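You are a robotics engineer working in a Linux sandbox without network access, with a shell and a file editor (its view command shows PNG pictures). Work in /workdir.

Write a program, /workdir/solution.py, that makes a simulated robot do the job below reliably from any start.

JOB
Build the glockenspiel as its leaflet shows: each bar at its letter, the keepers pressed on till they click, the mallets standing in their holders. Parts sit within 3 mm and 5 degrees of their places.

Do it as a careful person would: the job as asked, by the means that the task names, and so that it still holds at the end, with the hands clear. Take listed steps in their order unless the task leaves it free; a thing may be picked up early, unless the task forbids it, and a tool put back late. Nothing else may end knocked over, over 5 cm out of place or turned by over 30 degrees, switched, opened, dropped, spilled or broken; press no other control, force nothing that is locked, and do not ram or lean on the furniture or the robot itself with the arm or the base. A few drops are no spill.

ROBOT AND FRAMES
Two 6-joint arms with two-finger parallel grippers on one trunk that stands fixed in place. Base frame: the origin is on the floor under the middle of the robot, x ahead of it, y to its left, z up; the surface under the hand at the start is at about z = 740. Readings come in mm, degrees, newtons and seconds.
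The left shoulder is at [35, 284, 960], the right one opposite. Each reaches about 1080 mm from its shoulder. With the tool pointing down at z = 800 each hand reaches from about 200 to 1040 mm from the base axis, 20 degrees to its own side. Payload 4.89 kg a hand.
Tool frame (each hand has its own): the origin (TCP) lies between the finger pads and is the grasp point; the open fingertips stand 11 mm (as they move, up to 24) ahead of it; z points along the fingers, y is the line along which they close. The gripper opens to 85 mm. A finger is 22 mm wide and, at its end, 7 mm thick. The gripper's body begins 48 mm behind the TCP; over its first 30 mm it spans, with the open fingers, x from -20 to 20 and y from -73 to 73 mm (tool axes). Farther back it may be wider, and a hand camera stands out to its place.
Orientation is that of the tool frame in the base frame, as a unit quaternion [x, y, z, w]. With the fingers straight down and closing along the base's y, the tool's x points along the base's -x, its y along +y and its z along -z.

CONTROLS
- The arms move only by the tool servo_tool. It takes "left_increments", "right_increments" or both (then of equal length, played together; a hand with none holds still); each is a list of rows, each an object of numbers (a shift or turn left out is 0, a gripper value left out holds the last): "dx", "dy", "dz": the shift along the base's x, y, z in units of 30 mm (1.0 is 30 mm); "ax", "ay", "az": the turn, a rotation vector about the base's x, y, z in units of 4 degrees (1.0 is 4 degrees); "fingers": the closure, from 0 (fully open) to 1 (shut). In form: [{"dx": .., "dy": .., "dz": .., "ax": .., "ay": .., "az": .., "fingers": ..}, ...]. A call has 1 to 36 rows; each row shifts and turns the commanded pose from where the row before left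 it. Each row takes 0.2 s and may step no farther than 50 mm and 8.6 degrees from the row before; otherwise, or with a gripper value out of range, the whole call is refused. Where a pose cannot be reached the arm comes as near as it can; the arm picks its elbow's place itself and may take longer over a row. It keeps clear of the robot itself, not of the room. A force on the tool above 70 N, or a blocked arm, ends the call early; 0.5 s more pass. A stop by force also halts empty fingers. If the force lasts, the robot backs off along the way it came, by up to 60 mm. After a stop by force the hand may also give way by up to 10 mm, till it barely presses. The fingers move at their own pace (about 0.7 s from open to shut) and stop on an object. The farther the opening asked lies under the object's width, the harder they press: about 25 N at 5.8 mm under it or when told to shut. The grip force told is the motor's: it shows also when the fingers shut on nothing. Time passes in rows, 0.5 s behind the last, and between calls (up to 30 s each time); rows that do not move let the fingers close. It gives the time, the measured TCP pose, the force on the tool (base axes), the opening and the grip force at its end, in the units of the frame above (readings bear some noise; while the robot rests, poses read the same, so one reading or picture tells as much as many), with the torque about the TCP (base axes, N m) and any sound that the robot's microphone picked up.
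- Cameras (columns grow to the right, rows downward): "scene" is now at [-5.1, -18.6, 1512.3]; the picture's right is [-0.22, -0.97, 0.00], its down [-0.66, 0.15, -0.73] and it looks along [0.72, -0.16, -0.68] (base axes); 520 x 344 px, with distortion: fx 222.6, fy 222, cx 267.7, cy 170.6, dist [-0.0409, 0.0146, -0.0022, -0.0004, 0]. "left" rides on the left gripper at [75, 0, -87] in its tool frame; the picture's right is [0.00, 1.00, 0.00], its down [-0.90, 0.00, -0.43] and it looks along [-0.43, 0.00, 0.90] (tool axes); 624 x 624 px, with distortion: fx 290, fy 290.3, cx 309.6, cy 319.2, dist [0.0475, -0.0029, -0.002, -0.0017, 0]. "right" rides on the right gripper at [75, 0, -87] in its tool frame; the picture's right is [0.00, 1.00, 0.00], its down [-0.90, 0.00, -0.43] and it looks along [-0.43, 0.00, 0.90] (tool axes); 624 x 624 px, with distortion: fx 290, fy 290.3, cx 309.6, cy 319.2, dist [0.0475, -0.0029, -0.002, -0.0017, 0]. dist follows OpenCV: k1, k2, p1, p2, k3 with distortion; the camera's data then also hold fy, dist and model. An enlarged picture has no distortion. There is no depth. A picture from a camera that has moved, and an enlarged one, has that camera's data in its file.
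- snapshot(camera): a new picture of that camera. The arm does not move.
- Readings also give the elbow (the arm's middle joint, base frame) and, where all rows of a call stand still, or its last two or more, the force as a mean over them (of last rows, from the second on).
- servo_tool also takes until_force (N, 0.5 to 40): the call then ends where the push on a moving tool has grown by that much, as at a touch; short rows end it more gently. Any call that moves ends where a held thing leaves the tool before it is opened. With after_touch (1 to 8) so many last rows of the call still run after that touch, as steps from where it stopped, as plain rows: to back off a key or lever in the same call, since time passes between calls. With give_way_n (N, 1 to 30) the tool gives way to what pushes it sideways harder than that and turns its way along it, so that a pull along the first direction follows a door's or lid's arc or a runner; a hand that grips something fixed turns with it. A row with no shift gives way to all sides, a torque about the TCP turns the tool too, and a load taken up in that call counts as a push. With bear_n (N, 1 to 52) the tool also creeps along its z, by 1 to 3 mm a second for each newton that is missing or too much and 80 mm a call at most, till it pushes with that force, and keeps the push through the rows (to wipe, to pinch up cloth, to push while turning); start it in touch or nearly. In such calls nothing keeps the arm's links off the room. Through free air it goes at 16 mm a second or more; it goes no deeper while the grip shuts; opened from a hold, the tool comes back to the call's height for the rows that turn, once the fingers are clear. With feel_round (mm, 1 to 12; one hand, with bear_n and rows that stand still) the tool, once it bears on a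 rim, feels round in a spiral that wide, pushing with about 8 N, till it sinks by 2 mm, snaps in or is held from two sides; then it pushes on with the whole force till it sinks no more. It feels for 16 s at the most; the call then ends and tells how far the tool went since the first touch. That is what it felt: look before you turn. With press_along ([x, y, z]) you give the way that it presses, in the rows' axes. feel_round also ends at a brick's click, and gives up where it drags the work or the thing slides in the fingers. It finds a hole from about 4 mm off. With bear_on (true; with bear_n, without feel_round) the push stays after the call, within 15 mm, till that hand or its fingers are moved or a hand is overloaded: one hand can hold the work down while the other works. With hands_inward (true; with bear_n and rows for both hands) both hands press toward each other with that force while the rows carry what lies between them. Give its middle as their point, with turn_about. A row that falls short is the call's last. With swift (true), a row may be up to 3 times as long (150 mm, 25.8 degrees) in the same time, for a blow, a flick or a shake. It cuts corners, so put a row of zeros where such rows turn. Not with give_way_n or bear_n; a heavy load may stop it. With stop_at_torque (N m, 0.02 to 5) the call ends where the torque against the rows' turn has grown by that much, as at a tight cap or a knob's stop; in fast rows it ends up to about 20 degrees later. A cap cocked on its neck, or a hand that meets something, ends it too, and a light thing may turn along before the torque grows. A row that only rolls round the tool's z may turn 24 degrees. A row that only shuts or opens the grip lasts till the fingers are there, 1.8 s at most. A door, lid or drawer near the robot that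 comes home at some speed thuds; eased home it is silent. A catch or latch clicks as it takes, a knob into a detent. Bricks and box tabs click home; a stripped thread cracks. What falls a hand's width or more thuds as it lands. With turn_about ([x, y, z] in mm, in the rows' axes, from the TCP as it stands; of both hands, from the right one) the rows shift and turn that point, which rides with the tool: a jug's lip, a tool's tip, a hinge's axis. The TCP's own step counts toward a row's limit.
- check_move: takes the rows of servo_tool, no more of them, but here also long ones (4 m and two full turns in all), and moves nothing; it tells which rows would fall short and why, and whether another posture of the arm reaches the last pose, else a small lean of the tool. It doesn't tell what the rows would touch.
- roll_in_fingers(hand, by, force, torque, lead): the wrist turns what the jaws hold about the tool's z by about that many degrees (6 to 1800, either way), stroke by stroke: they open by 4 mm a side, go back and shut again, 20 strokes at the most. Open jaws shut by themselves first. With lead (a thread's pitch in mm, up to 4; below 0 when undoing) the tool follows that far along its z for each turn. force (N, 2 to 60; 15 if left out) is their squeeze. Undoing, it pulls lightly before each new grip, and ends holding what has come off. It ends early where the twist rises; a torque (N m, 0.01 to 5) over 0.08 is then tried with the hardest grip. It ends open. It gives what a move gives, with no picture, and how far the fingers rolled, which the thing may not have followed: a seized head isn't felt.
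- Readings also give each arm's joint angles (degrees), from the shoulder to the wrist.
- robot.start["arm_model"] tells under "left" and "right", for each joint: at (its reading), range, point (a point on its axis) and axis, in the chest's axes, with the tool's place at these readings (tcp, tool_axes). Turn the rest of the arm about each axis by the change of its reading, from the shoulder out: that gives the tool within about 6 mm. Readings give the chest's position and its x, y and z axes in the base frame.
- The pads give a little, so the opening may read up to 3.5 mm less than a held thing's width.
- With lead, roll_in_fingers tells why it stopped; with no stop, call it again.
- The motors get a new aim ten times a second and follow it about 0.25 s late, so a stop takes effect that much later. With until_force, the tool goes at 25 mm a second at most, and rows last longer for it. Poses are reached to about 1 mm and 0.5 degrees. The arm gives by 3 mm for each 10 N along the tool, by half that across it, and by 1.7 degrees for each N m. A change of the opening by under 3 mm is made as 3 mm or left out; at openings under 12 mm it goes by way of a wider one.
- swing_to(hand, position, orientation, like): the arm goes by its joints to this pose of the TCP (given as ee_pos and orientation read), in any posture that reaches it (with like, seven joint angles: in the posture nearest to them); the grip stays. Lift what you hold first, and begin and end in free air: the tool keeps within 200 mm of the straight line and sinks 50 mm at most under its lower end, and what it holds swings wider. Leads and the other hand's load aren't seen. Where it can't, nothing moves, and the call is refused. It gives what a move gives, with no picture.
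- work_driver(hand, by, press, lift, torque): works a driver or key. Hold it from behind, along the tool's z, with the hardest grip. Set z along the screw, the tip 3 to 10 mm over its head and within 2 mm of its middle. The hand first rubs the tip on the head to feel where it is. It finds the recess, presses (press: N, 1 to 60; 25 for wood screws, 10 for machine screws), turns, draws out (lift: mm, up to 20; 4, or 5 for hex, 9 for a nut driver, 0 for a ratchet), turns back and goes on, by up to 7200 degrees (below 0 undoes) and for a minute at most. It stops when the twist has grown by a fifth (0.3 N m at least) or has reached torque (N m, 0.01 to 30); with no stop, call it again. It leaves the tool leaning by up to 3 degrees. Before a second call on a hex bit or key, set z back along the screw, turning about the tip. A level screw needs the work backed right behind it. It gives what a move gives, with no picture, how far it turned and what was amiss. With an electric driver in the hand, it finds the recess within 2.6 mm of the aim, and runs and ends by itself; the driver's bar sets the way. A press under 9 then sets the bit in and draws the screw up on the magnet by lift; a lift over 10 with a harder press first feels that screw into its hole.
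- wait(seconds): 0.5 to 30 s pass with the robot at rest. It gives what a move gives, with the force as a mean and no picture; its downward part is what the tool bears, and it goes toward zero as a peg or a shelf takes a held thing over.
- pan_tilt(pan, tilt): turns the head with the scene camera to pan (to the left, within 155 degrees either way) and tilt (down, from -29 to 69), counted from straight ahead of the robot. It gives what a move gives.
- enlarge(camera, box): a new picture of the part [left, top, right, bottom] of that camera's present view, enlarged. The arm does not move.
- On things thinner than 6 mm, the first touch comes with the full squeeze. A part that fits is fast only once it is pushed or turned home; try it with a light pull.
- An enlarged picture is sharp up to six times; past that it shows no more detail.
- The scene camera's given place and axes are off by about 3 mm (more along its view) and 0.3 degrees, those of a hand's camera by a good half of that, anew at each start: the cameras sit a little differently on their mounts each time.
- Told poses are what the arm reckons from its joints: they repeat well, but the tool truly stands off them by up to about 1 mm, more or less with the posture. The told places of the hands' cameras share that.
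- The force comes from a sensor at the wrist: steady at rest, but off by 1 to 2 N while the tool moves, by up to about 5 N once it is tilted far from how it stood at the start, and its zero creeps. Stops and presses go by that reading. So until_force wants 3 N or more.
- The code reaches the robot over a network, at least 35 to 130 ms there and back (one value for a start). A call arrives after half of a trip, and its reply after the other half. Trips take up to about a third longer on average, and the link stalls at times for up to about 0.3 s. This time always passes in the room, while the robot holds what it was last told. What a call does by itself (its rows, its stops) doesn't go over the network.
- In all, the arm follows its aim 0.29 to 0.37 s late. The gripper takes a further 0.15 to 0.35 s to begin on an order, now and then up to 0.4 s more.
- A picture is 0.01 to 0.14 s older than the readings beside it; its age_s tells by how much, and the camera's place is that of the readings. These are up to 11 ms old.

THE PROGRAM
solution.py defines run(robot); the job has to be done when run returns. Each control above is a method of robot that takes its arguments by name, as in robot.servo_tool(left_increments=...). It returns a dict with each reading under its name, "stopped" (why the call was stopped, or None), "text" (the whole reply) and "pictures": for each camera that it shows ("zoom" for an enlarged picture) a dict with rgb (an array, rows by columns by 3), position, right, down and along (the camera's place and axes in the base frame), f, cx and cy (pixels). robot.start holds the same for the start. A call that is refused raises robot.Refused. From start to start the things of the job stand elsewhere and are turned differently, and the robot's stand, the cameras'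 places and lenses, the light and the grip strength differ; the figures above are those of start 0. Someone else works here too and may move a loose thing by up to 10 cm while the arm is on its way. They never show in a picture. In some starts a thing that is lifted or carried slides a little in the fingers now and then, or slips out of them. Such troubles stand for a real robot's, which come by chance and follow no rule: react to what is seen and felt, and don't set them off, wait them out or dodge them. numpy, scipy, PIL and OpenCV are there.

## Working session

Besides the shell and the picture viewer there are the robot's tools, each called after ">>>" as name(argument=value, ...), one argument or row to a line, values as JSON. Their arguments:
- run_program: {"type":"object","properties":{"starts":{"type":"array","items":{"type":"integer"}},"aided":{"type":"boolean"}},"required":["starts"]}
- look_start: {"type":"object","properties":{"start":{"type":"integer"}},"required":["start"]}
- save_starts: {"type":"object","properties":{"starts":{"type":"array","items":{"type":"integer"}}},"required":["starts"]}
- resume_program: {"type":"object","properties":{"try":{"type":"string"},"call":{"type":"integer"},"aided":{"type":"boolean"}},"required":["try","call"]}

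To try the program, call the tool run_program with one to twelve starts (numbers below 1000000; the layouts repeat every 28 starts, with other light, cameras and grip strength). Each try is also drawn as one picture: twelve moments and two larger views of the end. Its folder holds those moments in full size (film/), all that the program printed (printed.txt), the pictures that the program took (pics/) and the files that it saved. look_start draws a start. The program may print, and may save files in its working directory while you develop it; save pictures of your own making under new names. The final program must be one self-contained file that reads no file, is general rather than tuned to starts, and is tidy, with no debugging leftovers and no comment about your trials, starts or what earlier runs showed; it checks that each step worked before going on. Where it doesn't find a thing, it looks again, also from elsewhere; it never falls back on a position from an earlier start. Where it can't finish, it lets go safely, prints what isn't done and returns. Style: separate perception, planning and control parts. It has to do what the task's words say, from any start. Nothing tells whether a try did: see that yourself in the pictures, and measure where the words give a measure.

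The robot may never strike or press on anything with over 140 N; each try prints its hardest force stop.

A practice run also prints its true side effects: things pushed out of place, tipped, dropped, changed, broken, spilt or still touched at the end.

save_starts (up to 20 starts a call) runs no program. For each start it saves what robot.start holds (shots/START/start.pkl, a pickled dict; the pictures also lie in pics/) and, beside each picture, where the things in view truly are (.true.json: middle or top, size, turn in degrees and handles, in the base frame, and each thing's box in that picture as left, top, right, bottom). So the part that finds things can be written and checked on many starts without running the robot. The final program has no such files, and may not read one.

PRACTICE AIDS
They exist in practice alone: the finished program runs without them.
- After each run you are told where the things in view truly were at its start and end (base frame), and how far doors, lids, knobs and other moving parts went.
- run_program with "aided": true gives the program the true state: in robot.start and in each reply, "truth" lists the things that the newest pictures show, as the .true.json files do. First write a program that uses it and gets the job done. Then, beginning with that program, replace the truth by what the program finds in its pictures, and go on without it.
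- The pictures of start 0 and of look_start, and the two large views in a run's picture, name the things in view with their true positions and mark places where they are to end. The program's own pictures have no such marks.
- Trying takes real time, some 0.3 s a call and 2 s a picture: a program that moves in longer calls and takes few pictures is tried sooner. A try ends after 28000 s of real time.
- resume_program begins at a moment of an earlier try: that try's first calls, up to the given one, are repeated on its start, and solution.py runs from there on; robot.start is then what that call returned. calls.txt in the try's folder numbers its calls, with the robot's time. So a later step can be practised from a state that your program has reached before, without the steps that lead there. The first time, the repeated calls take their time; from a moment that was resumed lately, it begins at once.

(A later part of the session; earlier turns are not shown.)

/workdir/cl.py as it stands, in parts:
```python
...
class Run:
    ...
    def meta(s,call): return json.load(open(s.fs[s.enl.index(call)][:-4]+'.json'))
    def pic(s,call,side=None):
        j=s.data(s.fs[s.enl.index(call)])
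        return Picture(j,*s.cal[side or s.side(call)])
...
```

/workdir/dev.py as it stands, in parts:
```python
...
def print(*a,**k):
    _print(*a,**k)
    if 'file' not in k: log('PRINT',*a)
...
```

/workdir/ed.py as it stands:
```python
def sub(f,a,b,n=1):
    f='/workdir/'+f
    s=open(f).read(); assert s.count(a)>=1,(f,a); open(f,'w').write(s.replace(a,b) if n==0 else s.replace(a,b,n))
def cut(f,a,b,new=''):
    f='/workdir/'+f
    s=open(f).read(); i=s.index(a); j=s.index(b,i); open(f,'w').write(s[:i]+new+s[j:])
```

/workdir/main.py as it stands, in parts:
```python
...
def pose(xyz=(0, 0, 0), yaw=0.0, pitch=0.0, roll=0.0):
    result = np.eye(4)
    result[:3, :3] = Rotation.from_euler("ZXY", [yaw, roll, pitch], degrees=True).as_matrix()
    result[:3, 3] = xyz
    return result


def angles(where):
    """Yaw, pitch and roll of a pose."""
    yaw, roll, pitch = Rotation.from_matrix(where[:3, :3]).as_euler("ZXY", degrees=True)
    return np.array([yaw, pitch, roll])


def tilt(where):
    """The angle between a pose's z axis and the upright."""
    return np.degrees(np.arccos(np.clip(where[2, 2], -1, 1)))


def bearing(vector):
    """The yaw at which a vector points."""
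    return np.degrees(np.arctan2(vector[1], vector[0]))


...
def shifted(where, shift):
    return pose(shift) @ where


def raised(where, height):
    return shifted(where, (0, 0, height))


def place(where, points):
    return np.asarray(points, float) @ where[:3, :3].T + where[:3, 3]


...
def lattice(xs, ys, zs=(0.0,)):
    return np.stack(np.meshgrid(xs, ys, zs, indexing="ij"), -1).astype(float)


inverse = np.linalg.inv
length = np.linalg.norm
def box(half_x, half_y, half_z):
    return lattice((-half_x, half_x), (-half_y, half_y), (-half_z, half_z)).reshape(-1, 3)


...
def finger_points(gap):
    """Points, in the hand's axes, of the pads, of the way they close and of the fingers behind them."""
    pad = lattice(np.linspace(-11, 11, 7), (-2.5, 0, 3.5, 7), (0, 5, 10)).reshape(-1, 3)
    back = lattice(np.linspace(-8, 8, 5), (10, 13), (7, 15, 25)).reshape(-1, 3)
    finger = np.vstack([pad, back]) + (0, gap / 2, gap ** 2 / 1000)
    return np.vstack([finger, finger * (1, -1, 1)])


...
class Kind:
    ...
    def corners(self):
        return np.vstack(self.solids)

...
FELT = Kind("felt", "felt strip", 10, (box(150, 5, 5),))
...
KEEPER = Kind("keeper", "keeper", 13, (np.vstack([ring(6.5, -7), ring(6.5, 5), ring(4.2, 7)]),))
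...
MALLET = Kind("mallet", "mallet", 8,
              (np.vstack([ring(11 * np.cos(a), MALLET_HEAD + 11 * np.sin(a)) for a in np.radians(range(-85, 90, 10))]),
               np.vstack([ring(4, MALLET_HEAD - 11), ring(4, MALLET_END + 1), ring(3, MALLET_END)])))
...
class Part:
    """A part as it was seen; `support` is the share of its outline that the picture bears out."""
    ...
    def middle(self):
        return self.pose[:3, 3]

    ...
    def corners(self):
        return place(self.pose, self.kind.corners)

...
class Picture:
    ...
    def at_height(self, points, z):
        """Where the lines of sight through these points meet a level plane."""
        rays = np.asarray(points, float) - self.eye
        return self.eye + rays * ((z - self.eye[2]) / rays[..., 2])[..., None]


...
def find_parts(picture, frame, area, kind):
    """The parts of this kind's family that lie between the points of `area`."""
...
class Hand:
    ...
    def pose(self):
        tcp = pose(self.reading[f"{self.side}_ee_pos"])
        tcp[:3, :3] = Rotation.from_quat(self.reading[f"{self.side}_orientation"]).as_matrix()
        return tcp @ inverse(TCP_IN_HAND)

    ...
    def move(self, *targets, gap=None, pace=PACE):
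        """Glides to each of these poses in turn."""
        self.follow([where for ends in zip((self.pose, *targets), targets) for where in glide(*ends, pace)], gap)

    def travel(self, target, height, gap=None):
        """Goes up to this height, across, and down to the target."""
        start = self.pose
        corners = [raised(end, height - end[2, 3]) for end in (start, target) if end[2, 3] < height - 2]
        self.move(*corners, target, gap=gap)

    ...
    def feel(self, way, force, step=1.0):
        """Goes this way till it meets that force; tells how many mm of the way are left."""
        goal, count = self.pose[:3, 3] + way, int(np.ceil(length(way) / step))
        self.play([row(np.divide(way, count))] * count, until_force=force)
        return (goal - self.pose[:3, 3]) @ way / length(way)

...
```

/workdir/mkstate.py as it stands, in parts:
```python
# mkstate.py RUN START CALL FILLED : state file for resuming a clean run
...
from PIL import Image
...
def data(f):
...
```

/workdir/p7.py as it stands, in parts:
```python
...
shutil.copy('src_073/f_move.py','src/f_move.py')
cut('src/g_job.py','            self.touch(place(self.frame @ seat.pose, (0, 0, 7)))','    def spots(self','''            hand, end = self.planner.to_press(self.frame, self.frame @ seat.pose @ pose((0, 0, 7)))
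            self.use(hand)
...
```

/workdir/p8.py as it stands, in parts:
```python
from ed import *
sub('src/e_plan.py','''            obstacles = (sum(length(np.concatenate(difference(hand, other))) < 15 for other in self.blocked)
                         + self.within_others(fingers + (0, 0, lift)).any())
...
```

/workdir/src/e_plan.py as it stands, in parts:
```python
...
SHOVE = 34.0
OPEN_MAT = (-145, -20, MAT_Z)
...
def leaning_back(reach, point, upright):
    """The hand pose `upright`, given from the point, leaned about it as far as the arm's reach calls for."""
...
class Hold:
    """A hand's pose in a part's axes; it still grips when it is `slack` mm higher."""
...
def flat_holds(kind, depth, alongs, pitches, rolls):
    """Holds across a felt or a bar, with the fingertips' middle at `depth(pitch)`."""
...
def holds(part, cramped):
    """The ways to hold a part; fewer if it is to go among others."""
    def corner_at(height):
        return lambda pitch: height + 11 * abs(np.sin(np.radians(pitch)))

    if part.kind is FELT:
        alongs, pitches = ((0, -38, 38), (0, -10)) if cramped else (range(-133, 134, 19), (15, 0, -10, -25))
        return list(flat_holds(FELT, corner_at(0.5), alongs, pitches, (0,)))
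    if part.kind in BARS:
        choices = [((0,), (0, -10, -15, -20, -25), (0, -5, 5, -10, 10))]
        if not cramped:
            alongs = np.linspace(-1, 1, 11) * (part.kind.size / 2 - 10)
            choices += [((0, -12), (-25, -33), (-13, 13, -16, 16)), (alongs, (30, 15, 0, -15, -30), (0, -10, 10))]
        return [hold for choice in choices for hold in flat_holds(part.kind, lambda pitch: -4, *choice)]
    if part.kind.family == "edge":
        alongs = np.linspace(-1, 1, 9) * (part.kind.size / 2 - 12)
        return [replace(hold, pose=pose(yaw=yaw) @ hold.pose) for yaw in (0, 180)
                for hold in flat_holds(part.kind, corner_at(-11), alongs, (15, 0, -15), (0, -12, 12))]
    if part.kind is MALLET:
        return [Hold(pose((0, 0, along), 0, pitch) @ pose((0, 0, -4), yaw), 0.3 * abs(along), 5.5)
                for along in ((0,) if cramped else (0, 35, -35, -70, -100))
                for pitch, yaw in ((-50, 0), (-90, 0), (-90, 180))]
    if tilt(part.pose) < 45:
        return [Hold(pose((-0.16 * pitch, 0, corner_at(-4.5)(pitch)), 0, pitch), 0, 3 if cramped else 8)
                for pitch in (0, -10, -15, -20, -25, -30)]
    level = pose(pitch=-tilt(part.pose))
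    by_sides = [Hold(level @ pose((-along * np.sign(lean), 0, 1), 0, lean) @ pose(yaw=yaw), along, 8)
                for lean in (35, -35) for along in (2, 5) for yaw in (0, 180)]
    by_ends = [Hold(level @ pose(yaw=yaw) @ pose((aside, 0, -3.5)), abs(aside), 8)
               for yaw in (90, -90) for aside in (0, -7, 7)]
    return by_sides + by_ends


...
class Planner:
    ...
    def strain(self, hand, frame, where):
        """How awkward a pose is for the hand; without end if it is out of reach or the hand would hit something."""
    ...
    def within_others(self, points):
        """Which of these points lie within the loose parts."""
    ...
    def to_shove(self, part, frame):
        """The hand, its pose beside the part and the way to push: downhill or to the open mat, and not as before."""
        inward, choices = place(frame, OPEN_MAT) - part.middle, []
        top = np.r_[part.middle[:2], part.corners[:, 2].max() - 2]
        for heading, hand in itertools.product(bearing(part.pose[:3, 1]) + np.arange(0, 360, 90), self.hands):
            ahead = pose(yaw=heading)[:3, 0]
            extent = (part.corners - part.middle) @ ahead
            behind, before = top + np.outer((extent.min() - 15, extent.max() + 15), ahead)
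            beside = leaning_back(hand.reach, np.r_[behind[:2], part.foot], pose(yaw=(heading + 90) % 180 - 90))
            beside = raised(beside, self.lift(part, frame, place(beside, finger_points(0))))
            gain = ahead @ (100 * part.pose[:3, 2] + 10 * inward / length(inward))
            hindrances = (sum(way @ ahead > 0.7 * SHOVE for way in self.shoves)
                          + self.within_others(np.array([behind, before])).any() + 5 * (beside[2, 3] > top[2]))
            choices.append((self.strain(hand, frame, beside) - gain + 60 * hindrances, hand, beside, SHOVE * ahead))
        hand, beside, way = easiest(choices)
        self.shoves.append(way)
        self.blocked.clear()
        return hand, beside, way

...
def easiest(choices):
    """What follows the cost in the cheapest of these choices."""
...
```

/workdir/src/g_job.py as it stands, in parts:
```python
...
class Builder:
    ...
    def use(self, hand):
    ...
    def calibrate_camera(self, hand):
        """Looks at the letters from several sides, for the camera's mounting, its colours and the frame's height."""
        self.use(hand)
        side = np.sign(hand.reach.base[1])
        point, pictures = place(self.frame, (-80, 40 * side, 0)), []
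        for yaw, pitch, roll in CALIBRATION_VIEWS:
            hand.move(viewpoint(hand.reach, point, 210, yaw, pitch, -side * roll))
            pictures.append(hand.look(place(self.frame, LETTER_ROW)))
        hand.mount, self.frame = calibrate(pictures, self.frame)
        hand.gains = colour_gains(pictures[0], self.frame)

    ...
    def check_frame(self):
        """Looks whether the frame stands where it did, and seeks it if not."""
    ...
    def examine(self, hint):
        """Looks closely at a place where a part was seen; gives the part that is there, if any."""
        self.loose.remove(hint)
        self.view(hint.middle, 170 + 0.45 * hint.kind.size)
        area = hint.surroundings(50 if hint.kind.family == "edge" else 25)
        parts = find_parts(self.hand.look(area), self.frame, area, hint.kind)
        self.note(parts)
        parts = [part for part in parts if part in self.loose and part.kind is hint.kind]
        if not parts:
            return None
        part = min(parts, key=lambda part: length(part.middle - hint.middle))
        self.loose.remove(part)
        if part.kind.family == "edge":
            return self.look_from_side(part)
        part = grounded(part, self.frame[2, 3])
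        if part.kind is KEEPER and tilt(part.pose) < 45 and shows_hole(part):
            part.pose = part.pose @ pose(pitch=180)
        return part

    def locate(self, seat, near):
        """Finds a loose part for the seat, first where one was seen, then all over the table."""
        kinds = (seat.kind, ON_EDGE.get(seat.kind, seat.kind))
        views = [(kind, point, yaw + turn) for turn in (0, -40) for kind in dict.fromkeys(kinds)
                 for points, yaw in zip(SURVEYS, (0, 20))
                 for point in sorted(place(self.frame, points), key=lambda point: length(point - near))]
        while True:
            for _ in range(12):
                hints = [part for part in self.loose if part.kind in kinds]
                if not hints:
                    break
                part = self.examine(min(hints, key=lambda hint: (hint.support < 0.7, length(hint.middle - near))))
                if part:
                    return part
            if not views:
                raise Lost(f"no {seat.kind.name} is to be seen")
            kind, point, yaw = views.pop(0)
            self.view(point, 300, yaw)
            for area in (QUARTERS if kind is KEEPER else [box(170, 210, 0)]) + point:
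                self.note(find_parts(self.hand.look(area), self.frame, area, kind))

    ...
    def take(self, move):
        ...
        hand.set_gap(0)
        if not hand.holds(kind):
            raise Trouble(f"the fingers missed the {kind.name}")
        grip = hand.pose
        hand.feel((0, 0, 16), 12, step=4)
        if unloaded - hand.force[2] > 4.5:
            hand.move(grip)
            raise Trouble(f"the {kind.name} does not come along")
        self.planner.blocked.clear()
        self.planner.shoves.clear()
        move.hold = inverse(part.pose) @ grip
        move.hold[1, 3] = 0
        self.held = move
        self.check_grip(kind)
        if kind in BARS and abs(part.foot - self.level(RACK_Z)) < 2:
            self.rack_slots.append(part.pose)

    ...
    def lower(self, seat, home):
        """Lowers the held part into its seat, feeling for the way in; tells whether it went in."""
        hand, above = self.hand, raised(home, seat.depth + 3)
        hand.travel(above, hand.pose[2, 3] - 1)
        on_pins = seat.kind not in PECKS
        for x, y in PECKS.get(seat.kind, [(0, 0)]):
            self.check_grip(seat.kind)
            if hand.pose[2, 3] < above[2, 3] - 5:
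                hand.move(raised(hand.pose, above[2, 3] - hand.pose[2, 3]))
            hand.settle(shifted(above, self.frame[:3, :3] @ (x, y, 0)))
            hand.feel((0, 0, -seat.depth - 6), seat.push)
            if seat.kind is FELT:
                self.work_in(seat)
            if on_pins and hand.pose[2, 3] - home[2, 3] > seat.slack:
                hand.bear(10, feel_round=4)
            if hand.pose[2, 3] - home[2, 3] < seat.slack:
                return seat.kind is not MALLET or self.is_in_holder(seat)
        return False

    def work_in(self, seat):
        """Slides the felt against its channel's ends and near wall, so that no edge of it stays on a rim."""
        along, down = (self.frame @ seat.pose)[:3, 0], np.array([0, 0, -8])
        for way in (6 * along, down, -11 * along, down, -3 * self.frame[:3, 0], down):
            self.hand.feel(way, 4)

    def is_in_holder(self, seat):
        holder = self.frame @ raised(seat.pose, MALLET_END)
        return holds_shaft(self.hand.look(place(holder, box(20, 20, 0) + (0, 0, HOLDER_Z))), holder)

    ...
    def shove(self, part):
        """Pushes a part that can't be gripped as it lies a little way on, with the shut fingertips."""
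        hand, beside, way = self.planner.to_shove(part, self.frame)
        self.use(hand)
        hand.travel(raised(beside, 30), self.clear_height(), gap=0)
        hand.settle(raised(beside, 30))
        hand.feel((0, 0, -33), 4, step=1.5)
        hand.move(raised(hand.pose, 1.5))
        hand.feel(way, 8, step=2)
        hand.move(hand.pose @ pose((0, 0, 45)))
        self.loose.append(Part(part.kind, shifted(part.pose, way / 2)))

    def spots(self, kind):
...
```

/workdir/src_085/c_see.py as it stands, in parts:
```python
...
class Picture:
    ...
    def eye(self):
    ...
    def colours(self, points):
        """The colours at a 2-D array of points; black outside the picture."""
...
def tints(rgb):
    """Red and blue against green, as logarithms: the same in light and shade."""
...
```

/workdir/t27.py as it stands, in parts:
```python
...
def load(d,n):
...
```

View /workdir/v/a.png

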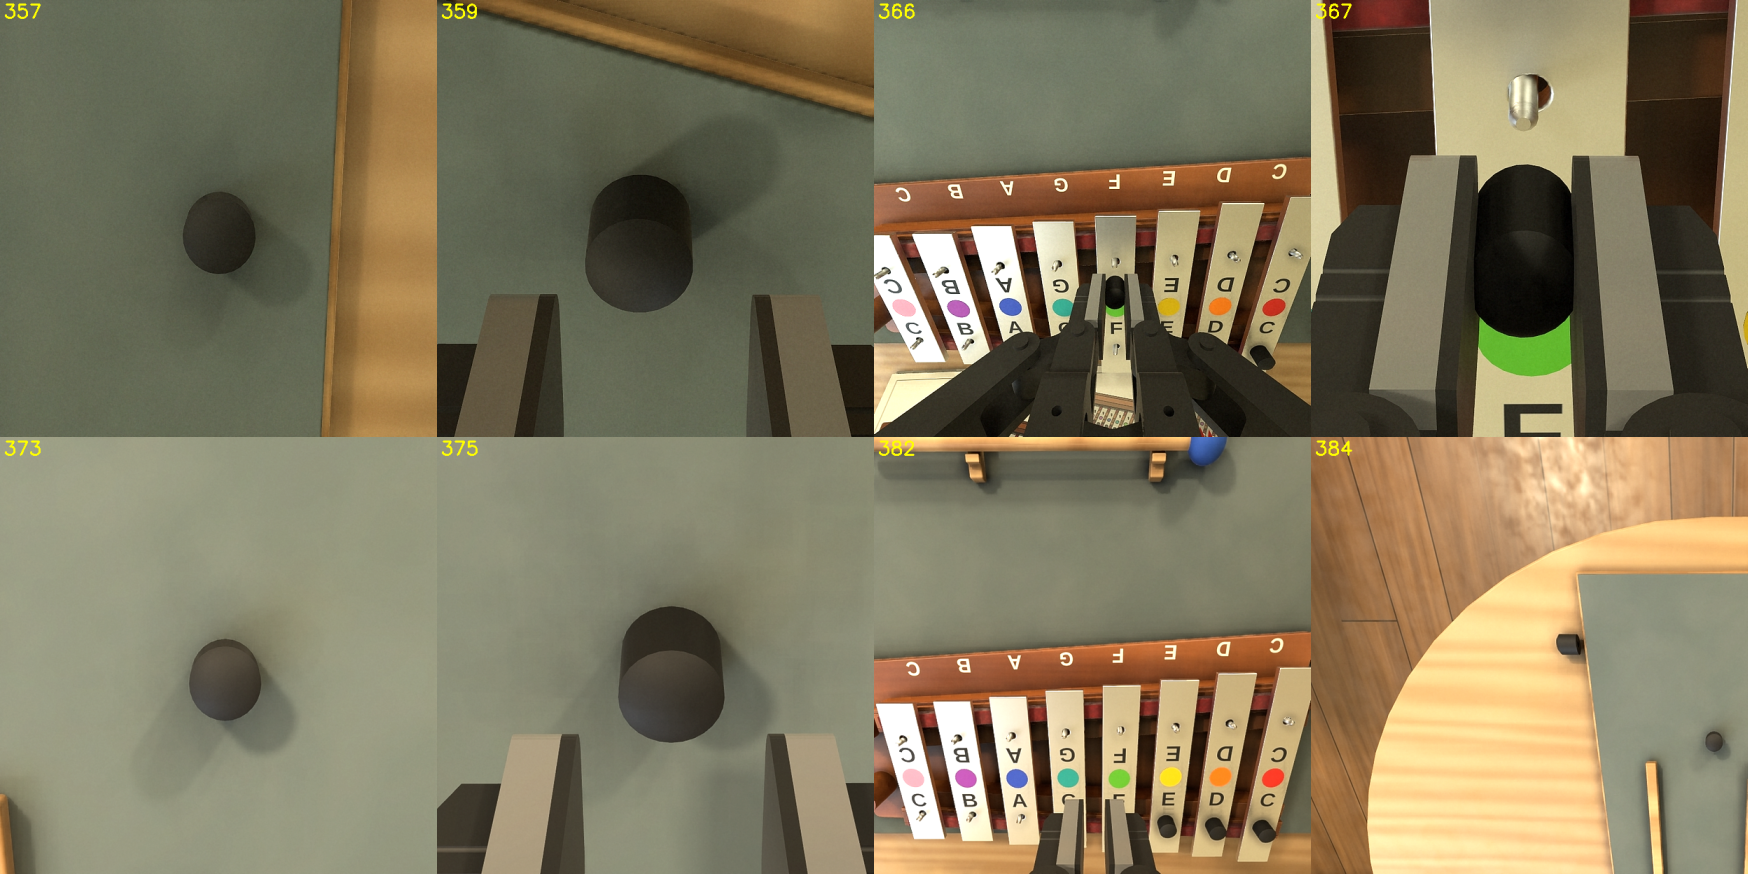

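```bash
cd /workdir && sed -n '/^class Picture/,/^class Plan/p' src/c_see.py | grep -A9 "def shows" ; grep -A3 "def is_felt" src/c_see.py; cat > t43.py <<'EOF'
from cl import *
r=Run('085_start151'); F=inverse(r.frame)
def felts(r,call):
    p=r.pic(call,'right'); area=place(r.frame,box(200,300,0)+(-60,0,0))
    return [(np.r_[(inverse(r.frame)@q.pose)[:3,3],angles(q.pose)].round(1).tolist(),round(q.support,2)) for q in find_parts(p,r.frame,area,FELT)]
for c in (30,61,69): print(c,felts(r,c))
CAM=pose((-75,0,110.6))
def profile(r,call):
    p=r.pic(call,'right'); j=r.meta(call)
    right,down,along=(np.array(j[k]) for k in('right','down','along'))
    z=-(0.903*along-0.43*down); x=0.43*along+0.903*down; H=np.eye(4); H[:3,:3]=np.c_[x,np.cross(z,x),z]; H[:3,3]=np.array(j['position'])+75*x-110.6*z
    xs=np.arange(-125,170,10); pts=place(H,lattice(xs,(-2,0,2),(4.5,))[:,:,0])
    t=np.median(np.add(*tints(p.colours(pts))),1)
    print(call,np.round(angles(H)),' '.join('%d:%.1f'%(a,b) for a,b in zip(xs,t)))
profile(r,39); profile(r,93)
r=Run('082_start143'); print([c for c in r.enl if 50<c<110])
for c in [c for c in r.enl if 50<c<75]: print(c,felts(r,c))
EOF
python3 t43.py
```

```text
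    def shows(self, points):
        pixels = self.pixels(points)
        return np.all((pixels > 1) & (pixels < np.array(self.rgb.shape[1::-1]) - 2), -1)

    def colours(self, points):
        """The colours at a 2-D array of points; black outside the picture."""
        pixels = self.pixels(points).astype(np.float32)
        return np.maximum(cv2.remap(self.rgb, pixels, None, cv2.INTER_CUBIC), 0)

    def at_height(self, points, z):
def is_felt(rgb):
    red, blue = tints(rgb)
    return (red > 0.6) & (red + blue > 0.7)

30 [([-164.9, -18.0, -8.6, 89.9, 0.4, 2.7], np.float64(0.84)), ([-127.6, -17.3, -8.6, 89.8, 0.9, -0.7], np.float64(0.84))]
61 [([52.1, -59.7, 13.1, 88.0, -1.7, 2.2], np.float64(0.49))]
69 [([42.9, -67.9, 26.9, 88.1, -2.7, -0.4], np.float64(0.73))]
39 [ 87.   0. -15.] -125:0.0 -115:0.0 -105:0.9 -95:1.0 -85:1.1 -75:1.0 -65:1.0 -55:1.0 -45:1.1 -35:1.0 -25:1.0 -15:0.8 -5:0.8 5:0.4 15:0.9 25:0.8 35:0.7 45:0.6 55:0.5 65:0.6 75:0.6 85:0.6 95:0.0 105:0.0 115:0.1 125:0.2 135:0.2 145:0.2 155:0.1 165:0.1
93 [ 87.   0. -10.] -125:0.0 -115:0.0 -105:0.9 -95:0.9 -85:0.9 -75:0.8 -65:0.9 -55:0.9 -45:1.0 -35:1.0 -25:1.0 -15:0.9 -5:0.9 5:0.6 15:0.8 25:0.6 35:0.7 45:0.7 55:0.7 65:0.7 75:0.6 85:0.5 95:0.5 105:0.5 115:0.1 125:0.1 135:0.1 145:0.1 155:0.1 165:0.1
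[55, 56, 58, 60, 62, 64, 66, 68, 71, 73, 75, 77, 81, 83, 85, 87, 93, 94, 106, 107, 109]
55 [([50.1, 0.1, 22.9, 86.8, 1.1, -9.6], np.float64(0.55))]
56 [([61.4, 0.6, 1.3, 86.3, 1.7, 1.0], np.float64(0.52))]
58 [([-127.7, -19.5, -8.8, 90.1, -0.6, 1.5], np.float64(0.94))]
60 []
62 [([-176.6, 1.5, -2.6, 95.6, 0.1, 4.3], np.float64(0.45))]
64 [([-179.4, 23.7, -9.3, 95.7, -0.5, 0.3], np.float64(0.7))]
66 [([-179.8, 24.0, -8.6, 95.6, 0.1, 0.6], np.float64(0.94))]
68 []
71 [([-176.8, 1.6, -2.6, 95.5, -0.2, 4.4], np.float64(0.45))]
73 [([-179.6, 25.4, -7.9, 95.5, 0.9, -0.0], np.float64(0.79))]
```

```bash
cd /workdir && cat > t44.py <<'EOF'
from cl import *
def keepers(r,call,side):
    p=r.pic(call,side); c=p.at_height(place(p.camera,[0,0,100]),r.frame[2,3]-13); area=box(120,120,0)+c
    return [(q.middle.round().tolist(),round(tilt(q.pose)),round(float(q.support),2)) for q in find_parts(p,r.frame,area,KEEPER) if q.support>0.5]
for run,calls in (('082_start139',(373,384,385,386,387,389)),('085_start149',(340,352,353,354,355,357))):
    r=Run(run)
    for c in calls: print(run,c,keepers(r,c,'right'))
    print(' '.join(l.split()[0]+':'+l.split()[1] for l in open(f'runs/{run}/calls.txt') if l[0].isdigit() and calls[0]+2<=int(l.split()[0])<=calls[0]+10))
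EOF
python3 t44.py; python3 - <<'EOF'
import json
for n in (27,9):
    seen=set()
    for c in ('scene','left','right'):
        d=json.load(open(f'/workdir/shots/{n}/pics/000_{c}.true.json'))
        for t in (d if isinstance(d,list) else d['things']):
            if 'keeper' in t['name']: seen.add((*t['centre'],t['tilt']))
    print(n,sorted(seen))
EOF
```

```text
082_start139 373 [([730.0, -463.0, 756.0], 0, 1.0)]
082_start139 384 [([737.0, -542.0, 755.0], 0, 0.98)]
082_start139 385 [([737.0, -541.0, 755.0], 0, 0.99)]
082_start139 386 [([737.0, -541.0, 755.0], 0, 0.98)]
082_start139 387 [([737.0, -541.0, 755.0], 0, 0.98)]
082_start139 389 [([692.0, -417.0, 755.0], 0, 1.0)]
375:636.4 376:637.5 377:641.2 378:642.6 379:643.9 380:645.0 381:647.9 382:647.9 383:650.9
085_start149 340 [([663.0, 99.0, 756.0], 0, 0.99)]
085_start149 352 []
085_start149 353 []
085_start149 354 []
085_start149 355 []
085_start149 357 [([699.0, 83.0, 757.0], 0, 0.98)]
342:610.0 343:611.2 344:612.3 345:616.0 346:617.4 347:618.7 348:619.8 349:626.0 350:626.1
27 [(652.0, -487.0, 755.0, 0), (668.0, -6.0, 755.0, 0), (730.0, -463.0, 755.0, 0), (739.0, -47.0, 755.0, 0)]
9 [(668.0, -522.0, 755.0, 0), (668.0, -6.0, 755.0, 0), (689.0, -113.0, 755.0, 0), (737.0, -477.0, 755.0, 0)]
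```

```bash
cd /workdir && cat > t45.py <<'EOF'
import glob,re
for d in sorted(glob.glob('runs/082_*')+glob.glob('runs/085_*')):
    L=[l.split() for l in open(d+'/calls.txt') if l[0].isdigit()][:135]
    s=''.join('e' if 'enlarge' in l else 's' for l in L); t=[float(l[1]) for l in L]; out=[]
    for m in list(re.finditer('ee(s{11,15})(?=e)',s))[:2]:
        k=m.end(); out.append(' '.join('%.1f'%(t[i]-t[i-1]) for i in (k-9,k-7,k-5)))
    print(d[-3:],' | '.join(out),end='    ')
EOF
python3 t45.py
```

```text
136 1.6 1.8 1.3 | 1.6 1.7 1.3    137 1.7 1.6 1.4 | 1.7 1.8 1.5    138 1.8 1.8 1.4 | 1.6 1.7 1.5    139 1.7 1.8 1.5 | 1.6 1.6 1.3    140 1.7 1.8 1.4 | 1.8 1.7 1.4    141 1.8 2.0 1.7 | 1.6 1.8 1.6    142 1.5 1.8 1.3 | 1.6 1.7 1.3    143 1.5 1.9 1.6 | 2.0 1.7 1.6    144 1.5 1.7 1.5 | 1.7 1.8 1.6    145 1.5 1.8 1.4 | 1.5 1.7 1.6    146 1.4 1.6 1.4 | 1.9 1.8 1.5    147 1.8 1.9 1.3 | 1.7 1.8 1.6    148 1.7 1.7 1.5 | 1.8 1.9 1.5    149 1.9 1.9 1.4 | 1.8 1.7 1.9    150 2.1 3.2 1.4 | 1.6 1.8 1.3    151 2.3 2.9 1.6    152 1.5 1.7 1.5 | 1.6 1.8 1.6    153 1.6 1.9 1.4 | 1.3 1.9 1.4    154 1.6 1.9 1.3 | 1.7 1.8 1.5    155 1.7 1.7 1.3 | 1.8 1.8 1.8    156 1.6 2.0 1.4 | 1.6 1.7 1.3    157 1.5 1.8 1.3 | 1.5 1.6 1.5    158 1.7 1.7 1.5 | 1.9 1.8 1.5    159 1.3 1.8 1.3 | 1.7 1.8 1.5    
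```

```bash
cd /workdir && python3 - <<'EOF'
from ed import *
cut('src/g_job.py','    def work_in(self, seat):','    def is_in_holder','''    def work_in(self, seat):
        """Slides the felt to its channel's ends and near wall, off any rim; tells whether an end stopped it."""
        along, left = (self.frame @ seat.pose)[:3, 0], []
        for way in (6 * along, -11 * along, 6 * along, -3 * self.frame[:3, 0]):
            left.append(self.hand.feel(way, 4))
            self.hand.feel((0, 0, -8), 4)
        return max(left[1:3]) > 1.5

''')
sub('src/g_job.py','''            if seat.kind is FELT:
                self.work_in(seat)
''','''            fits = seat.kind is not FELT or self.work_in(seat)
''')
sub('src/g_job.py','return seat.kind is not MALLET or self.is_in_holder(seat)','return self.is_in_holder(seat) if seat.kind is MALLET else fits')
EOF
awk '/enlarge/ && $1>435 {printf "%s ",$1}' runs/085_start153/calls.txt; echo; python3 mp.py 085_start153 $(awk '/enlarge/ && $1>435 {print $1}' runs/085_start153/calls.txt | tail -1)
```

```text
438 439 448 450 456 457 464 466 478 480 481 482 483 485 486 487 488 490 492 501 503 504 505 506 508 510 516 518 519 520 521 523 530 538 547 556 564 572 579 589 
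```

```bash
cd /workdir && python3 mp.py 085_start153 478 490 492 508 510 523 530 589
```

```text
(no output)
```

View /workdir/v/a.png

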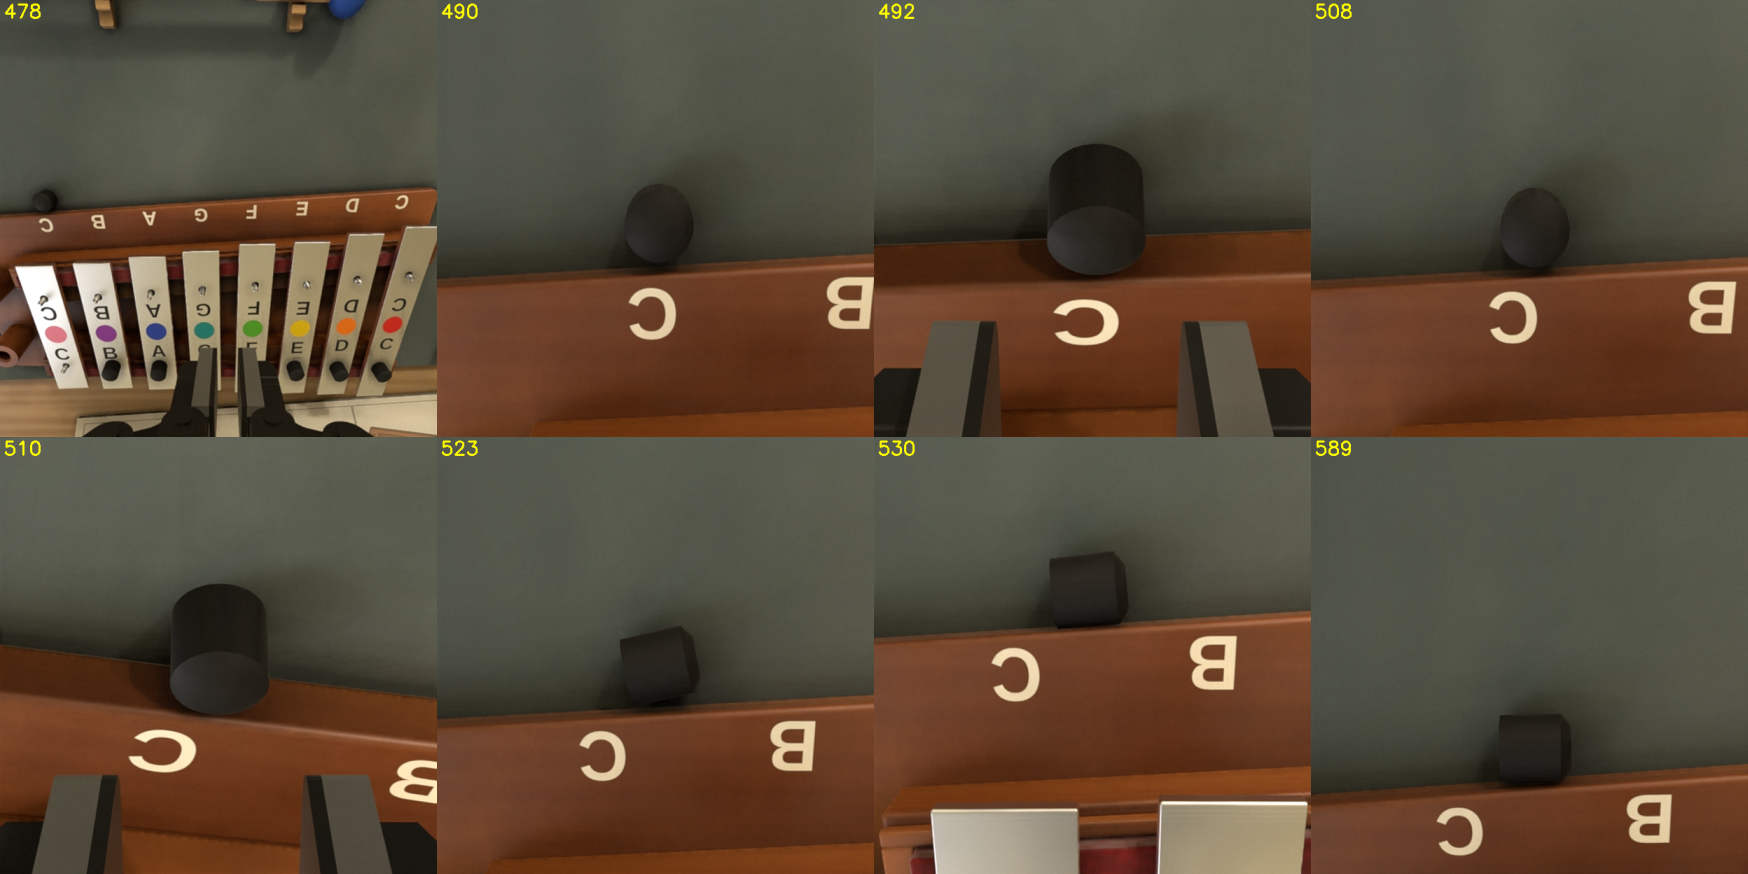

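>>> save_starts(
  starts=[151,153],
)

```text
shots/151: start.pkl, pics/000_scene.true.json, pics/000_right.true.json, pics/000_left.true.json
shots/153: start.pkl, pics/000_scene.true.json, pics/000_right.true.json, pics/000_left.true.json
```

```bash
cd /workdir && python3 mkstate.py 085_start153 153 488 17 && printf 'NSEATS=1\nTRIES=2\n' > e15.py && python3 mk.py e15.py 085_start153 488
```

```text
[942.19457925 -46.19105794 761.45940032]
[874.8]
```

>>> resume_program(
  try="085_start153",
  call=488,
  aided=true,
)

```text
start 153: the program ran to its end; ended at 930 s after 36 calls; force stops 0; side effects: none; picture: runs/087_start153/film.png
truly, at the start (base frame, mm): felt strip middle [813.0, -64.0, 753.0], turned -90.0 degrees; mallet middle [702.0, -43.0, 761.0], turned 0.0 degrees; felt strip middle [776.0, -64.0, 753.0], turned -90.0 degrees; mallet middle [737.0, -75.0, 761.0], turned 180.0 degrees; low c note bar middle [879.0, 223.0, 758.0], turned 0.0 degrees; d note bar middle [936.0, -351.0, 758.0], turned 0.0 degrees; e note bar middle [993.0, 223.0, 758.0], turned 0.0 degrees; f note bar middle [822.0, -351.0, 758.0], turned 0.0 degrees; g note bar middle [822.0, 223.0, 758.0], turned 0.0 degrees; a note bar middle [993.0, -351.0, 758.0], turned 0.0 degrees; b note bar middle [936.0, 223.0, 758.0], turned 0.0 degrees; high c note bar middle [879.0, -351.0, 758.0], turned 0.0 degrees; rubber keeper middle [775.0, 146.0, 755.0], turned 75.0 degrees; rubber keeper middle [713.0, 215.0, 755.0], turned -127.0 degrees; rubber keeper middle [705.0, -343.0, 755.0], turned -28.0 degrees; rubber keeper middle [758.0, 237.0, 755.0], turned -90.0 degrees
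truly, at the end (base frame, mm): felt strip middle [990.0, -46.0, 785.0], turned -93.0 degrees; mallet middle [702.0, -43.0, 761.0], turned 0.0 degrees; felt strip middle [892.0, -46.0, 785.0], turned -87.0 degrees; mallet middle [737.0, -75.0, 761.0], turned 180.0 degrees; low c note bar middle [940.0, 88.0, 792.0], turned -90.0 degrees; d note bar middle [941.0, 50.0, 792.0], turned -90.0 degrees; e note bar middle [941.0, 12.0, 792.0], turned 90.0 degrees; f note bar middle [940.0, -26.0, 792.0], turned -90.0 degrees; g note bar middle [941.0, -64.0, 792.0], turned -90.0 degrees; a note bar middle [940.0, -102.0, 792.0], turned 90.0 degrees; b note bar middle [941.0, -140.0, 792.0], turned 90.0 degrees; high c note bar middle [941.0, -178.0, 792.0], turned -90.0 degrees; rubber keeper middle [983.0, 50.0, 802.0], turned 72.0 degrees; rubber keeper middle [980.0, 12.0, 802.0], turned -124.0 degrees; rubber keeper middle [985.0, 88.0, 802.0], turned -105.0 degrees; rubber keeper middle [979.0, -26.0, 802.0], turned -148.0 degrees
keeper of high C: the fingers missed the keeper
keeper of high C: the fingers missed the keeper
Not finished: the keeper of high C could not be put in.
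Not put in: keeper of high C.
Not put in: far mallet.
Not put in: near mallet.
```

```bash
cd /workdir && cat > sl.sh <<'EOF'
sed -E "s/ T \[.*gap/ g/; s/stopped in row ([0-9]+).*/STOP \1/; s/\{'until_force': ([0-9]+)\}/u\1/; s/ +/ /g; s/ d \[.*off/ off/" runs/$1*/log.txt | grep -v track | cut -c1-130
EOF
bash sl.sh 087 | head -24
```

```text
[490] SEAT keeper of high C t 876.0
[497] fit grounded keeper s0.87 [ -89.9 -131.03 -5.99 -0.24 0. -0. ] off 0.0
[497] examine keeper [ -89.97 -131.49 -5.71] s0.86 -> [ -89.9 -131.03 -5.99 -0.24 0. -0. ]
[497] take right cost 38 [ -86.7 -131.04 -0.43 -0.24 -20. -0. ] -> [-126.8 -100. -0.44 -0. -20. 0. ]
[499] fit take keeper s0.92 [ -89.93 -131.68 -5.76 -0.22 0. 0.01] off 0.7
[502] r 15 u5 [ -86.21 -131.83 -1.13 -0.36 -20.04 -0.15] F [ 1.3 -1. 0.2] g 20.0 0.1 
[505] r 1 {} [ -87.01 -131.93 2.67 -0.36 -20.04 -0.15] F [ 0. -1.3 4.8] g 0.0 13.8 
[505] PRINT keeper of high C: the fingers missed the keeper
[506] r 1 {} [ -86.71 -131.93 3.67 -0.36 -20.04 -0.15] F [-0.3 -1.4 3.9] g 6.0 0.1 
[507] lag [-0.7 -0.21 -4.48] spare 189 190 [8.9, 47.1, 0.0, 79.8, 146.7, 93.4, 8.8]
[516] fit grounded keeper s0.88 [ -88.87 -131.54 -5.99 0.32 0. -0. ] off 0.0
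[516] examine keeper [ -88.64 -133.06 -10.98] s0.87 -> [ -88.87 -131.54 -5.99 0.32 0. -0. ]
[516] take right cost 39 [ -85.79 -130.7 0.82 15.32 -20. 0. ] -> [-126.8 -100. 0.81 -0. -20. 0. ]
[518] fit take keeper s0.95 [ -88.85 -131.84 -5.87 15.27 0. 0.01] off 0.3
[519] r 16 u5 [ -86.57 -132.17 0.1 15.37 -19.96 -0.23] F [ 0.8 -1.1 0.9] g 20.0 0.1 
[521] r 1 {} [ -85.33 -130.66 3.22 15.37 -20.07 -0.25] F [ 0. -1.3 3. ] g 0.0 14.1 
[521] PRINT keeper of high C: the fingers missed the keeper
[521] PRINT Not finished: the keeper of high C could not be put in.
[521] PRINT Not put in: keeper of high C.
[521] PRINT Not put in: far mallet.
[521] PRINT Not put in: near mallet.
[522] r 1 {} [ -85.03 -130.26 2.12 15.37 -20.07 -0.25] F [0.6 0.1 1.6] g 7.3 0.4 
```

```bash
cd /workdir && python3 - <<'EOF'
from ed import *
P='src/e_plan.py'; J='src/g_job.py'
sub(P,'''        alongs, pitches = ((0, -38, 38), (0, -10)) if cramped else (range(-133, 134, 19), (15, 0, -10, -25))
        return list(flat_holds(FELT, corner_at(0.5), alongs, pitches, (0,)))
''','''        choice = (((0, -38, 38), (0, -10), (0,)) if cramped
                  else (range(-133, 134, 19), (15, 0, -10, -25), (0, -10, 10, -15, 15)))
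        return list(flat_holds(FELT, corner_at(0.5), *choice))
''')
cut(P,'''        return [Hold(pose((-0.16 * pitch''','    level = pose(pitch=-tilt','''        centred = [(-0.16 * pitch, pitch) for pitch in (0, -10, -15, -20, -25, -30)]
        by_corner = [] if cramped else list(itertools.product((-7, 7), (0, -10)))
        return [Hold(pose((ahead, 0, height := corner_at(-4.5)(pitch)), 0, pitch), abs(ahead + 0.16 * pitch),
                     3 if cramped else 1.5 - height - ahead * np.tan(np.radians(pitch)))
                for ahead, pitch in centred + by_corner]
''')
sub(P,'''    by_ends = [Hold(level @ pose(yaw=yaw) @ pose((aside, 0, -3.5)), abs(aside), 8)
               for yaw in (90, -90) for aside in (0, -7, 7)]''','''    by_ends = [Hold(level @ pose(yaw=yaw + askew) @ pose((aside, 0, -3.5)), abs(aside) + abs(askew), 8)
               for yaw in (90, -90) for askew in (0, -15, 15) for aside in (0, -7, 7)]''')
cut(P,'        inward, choices = place(frame, OPEN_MAT)','        hand, beside, way = easiest(choices)','''        inward, downhill = place(frame, OPEN_MAT) - part.middle, part.pose[:3, 2] * (tilt(part.pose) < 45)
        rise, choices = np.array([0, 0, part.corners[:, 2].max() - part.foot - 2]), []
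        for heading, hand in itertools.product(bearing(part.pose[:3, 1]) + np.arange(0, 360, 90), self.hands):
            ahead = pose(yaw=heading)[:3, 0]
            extent = (part.corners - part.middle) @ ahead
            ends = np.r_[part.middle[:2], part.foot] + np.outer((extent.min() - 15, extent.max() + 15), ahead)
            beside = leaning_back(hand.reach, ends[0], pose(yaw=(heading + 90) % 180 - 90))
            lift = self.lift(part, frame, place(beside, finger_points(0)))
            gain = ahead @ (100 * downhill + 10 * inward / length(inward))
            hindrances = (sum(way @ ahead > 0.7 * SHOVE for way in self.shoves) + self.within_others(ends + rise).any()
                          + 5 * (lift > rise[2]) + 6 * (self.lift(part, frame, ends[1:]) > 6))
            beside = raised(beside, lift)
            choices.append((self.strain(hand, frame, beside) - gain + 60 * hindrances, hand, beside, SHOVE * ahead))
''')
sub(J,'''        hand.feel(way, 8, step=2)
        hand.move(hand.pose @ pose((0, 0, 45)))
        self.loose.append(Part(part.kind, shifted(part.pose, way / 2)))
''','''        hand.feel(way, 4, step=2)
        hand.move(hand.pose @ pose((0, 0, 45)))
        self.loose.append(Part(part.kind, shifted(part.pose, way / 2)))
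        self.check_frame()
''')
sub(J,'''        self.use(hand)
        hand.travel(move.start @ move.hold @ pose((0, 0, 30)),''','''        self.loose.append(Part(kind, move.start))
        self.use(hand)
        hand.travel(move.start @ move.hold @ pose((0, 0, 30)),''')
sub(J,'''        self.planner.blocked.clear()
        self.planner.shoves.clear()
''','''        self.loose.pop()
        self.planner.blocked.clear()
        self.planner.shoves.clear()
''')
sub(J,'''        """Looks closely at a place where a part was seen; gives the part that is there, if any."""''','''        """Looks closely at a place where a part was seen; gives the part that is there, if any, and notes others."""''')
sub(J,'''        parts = [part for part in parts if part in self.loose and part.kind is hint.kind]
        if not parts:
            return None
        part = min(parts, key=lambda part: length(part.middle - hint.middle))
''','''        parts = [part for part in parts if part in self.loose and part.kind is hint.kind]
        part = min(parts, key=lambda part: length(part.middle - hint.middle), default=None)
        if part is None or part.kind is FELT and length((part.middle - hint.middle)[:2]) > 12:
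            return None
''')
sub(J,'''                part = self.examine(min(hints, key=lambda hint: (hint.support < 0.7, length(hint.middle - near))))
''','''                part = self.examine(min(hints, key=lambda hint: (
                    hint.support < 0.7 and hint.kind is not FELT, length(hint.middle - near))))
''')
EOF
python3 mk.py && python3 lint.py; python3 mkstate.py 085_start153 153 521 17;  python3 mkstate.py 085_start151 151 59 0; printf 'NSEATS=1\n' > e15.py; python3 mk.py e15.py 085_start153 488 085_start153 521 085_start151 59
```

```text
1711 lines
[942.19457925 -46.19105794 761.45940032]
[ 940.32168678 -196.13795273  760.58515357]
[874.8, 926.7, 114.9]
```

>>> resume_program(
  try="085_start153",
  call=488,
  aided=true,
)

```text
start 153: the program ran to its end; ended at 936 s after 41 calls; force stops 0; side effects: none; picture: runs/088_start153/film.png
truly, at the start (base frame, mm): felt strip middle [813.0, -64.0, 753.0], turned -90.0 degrees; mallet middle [702.0, -43.0, 761.0], turned 0.0 degrees; felt strip middle [776.0, -64.0, 753.0], turned -90.0 degrees; mallet middle [737.0, -75.0, 761.0], turned 180.0 degrees; low c note bar middle [879.0, 223.0, 758.0], turned 0.0 degrees; d note bar middle [936.0, -351.0, 758.0], turned 0.0 degrees; e note bar middle [993.0, 223.0, 758.0], turned 0.0 degrees; f note bar middle [822.0, -351.0, 758.0], turned 0.0 degrees; g note bar middle [822.0, 223.0, 758.0], turned 0.0 degrees; a note bar middle [993.0, -351.0, 758.0], turned 0.0 degrees; b note bar middle [936.0, 223.0, 758.0], turned 0.0 degrees; high c note bar middle [879.0, -351.0, 758.0], turned 0.0 degrees; rubber keeper middle [775.0, 146.0, 755.0], turned 75.0 degrees; rubber keeper middle [713.0, 215.0, 755.0], turned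 -127.0 degrees; rubber keeper middle [705.0, -343.0, 755.0], turned -28.0 degrees; rubber keeper middle [758.0, 237.0, 755.0], turned -90.0 degrees
truly, at the end (base frame, mm): felt strip middle [990.0, -46.0, 785.0], turned -93.0 degrees; mallet middle [702.0, -43.0, 761.0], turned 0.0 degrees; felt strip middle [892.0, -46.0, 785.0], turned -87.0 degrees; mallet middle [737.0, -75.0, 761.0], turned 180.0 degrees; low c note bar middle [940.0, 88.0, 792.0], turned -90.0 degrees; d note bar middle [941.0, 50.0, 792.0], turned -90.0 degrees; e note bar middle [941.0, 12.0, 792.0], turned 90.0 degrees; f note bar middle [940.0, -26.0, 792.0], turned -90.0 degrees; g note bar middle [941.0, -64.0, 792.0], turned -90.0 degrees; a note bar middle [940.0, -102.0, 792.0], turned 90.0 degrees; b note bar middle [941.0, -140.0, 792.0], turned 90.0 degrees; high c note bar middle [940.0, -178.0, 792.0], turned -90.0 degrees; rubber keeper middle [983.0, 50.0, 802.0], turned 72.0 degrees; rubber keeper middle [977.0, -64.0, 802.0], turned 32.0 degrees; rubber keeper middle [973.0, -140.0, 802.0], turned -23.0 degrees; rubber keeper middle [985.0, 88.0, 802.0], turned -105.0 degrees
The glockenspiel is built.
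```

>>> resume_program(
  try="085_start153",
  call=521,
  aided=true,
)

```text
start 153: the program ran to its end; ended at 1026 s after 60 calls; force stops 0; side effects: none; picture: runs/089_start153/film.png
truly, at the start (base frame, mm): felt strip middle [813.0, -64.0, 753.0], turned -90.0 degrees; mallet middle [702.0, -43.0, 761.0], turned 0.0 degrees; felt strip middle [776.0, -64.0, 753.0], turned -90.0 degrees; mallet middle [737.0, -75.0, 761.0], turned 180.0 degrees; low c note bar middle [879.0, 223.0, 758.0], turned 0.0 degrees; d note bar middle [936.0, -351.0, 758.0], turned 0.0 degrees; e note bar middle [993.0, 223.0, 758.0], turned 0.0 degrees; f note bar middle [822.0, -351.0, 758.0], turned 0.0 degrees; g note bar middle [822.0, 223.0, 758.0], turned 0.0 degrees; a note bar middle [993.0, -351.0, 758.0], turned 0.0 degrees; b note bar middle [936.0, 223.0, 758.0], turned 0.0 degrees; high c note bar middle [879.0, -351.0, 758.0], turned 0.0 degrees; rubber keeper middle [775.0, 146.0, 755.0], turned 75.0 degrees; rubber keeper middle [713.0, 215.0, 755.0], turned -127.0 degrees; rubber keeper middle [705.0, -343.0, 755.0], turned -28.0 degrees; rubber keeper middle [758.0, 237.0, 755.0], turned -90.0 degrees
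truly, at the end (base frame, mm): felt strip middle [990.0, -46.0, 785.0], turned -93.0 degrees; mallet middle [702.0, -43.0, 761.0], turned 0.0 degrees; felt strip middle [892.0, -46.0, 785.0], turned -87.0 degrees; mallet middle [737.0, -75.0, 761.0], turned 180.0 degrees; low c note bar middle [940.0, 88.0, 792.0], turned -90.0 degrees; d note bar middle [941.0, 50.0, 792.0], turned -90.0 degrees; e note bar middle [941.0, 12.0, 792.0], turned 90.0 degrees; f note bar middle [940.0, -26.0, 792.0], turned -90.0 degrees; g note bar middle [941.0, -64.0, 792.0], turned -90.0 degrees; a note bar middle [941.0, -102.0, 792.0], turned 90.0 degrees; b note bar middle [941.0, -140.0, 792.0], turned 90.0 degrees; high c note bar middle [941.0, -178.0, 792.0], turned -90.0 degrees; rubber keeper middle [983.0, 50.0, 802.0], turned 72.0 degrees; rubber keeper middle [977.0, -64.0, 802.0], turned 32.0 degrees; rubber keeper middle [973.0, -140.0, 802.0], turned -23.0 degrees; rubber keeper middle [985.0, 88.0, 802.0], turned -105.0 degrees
The glockenspiel is built.
```

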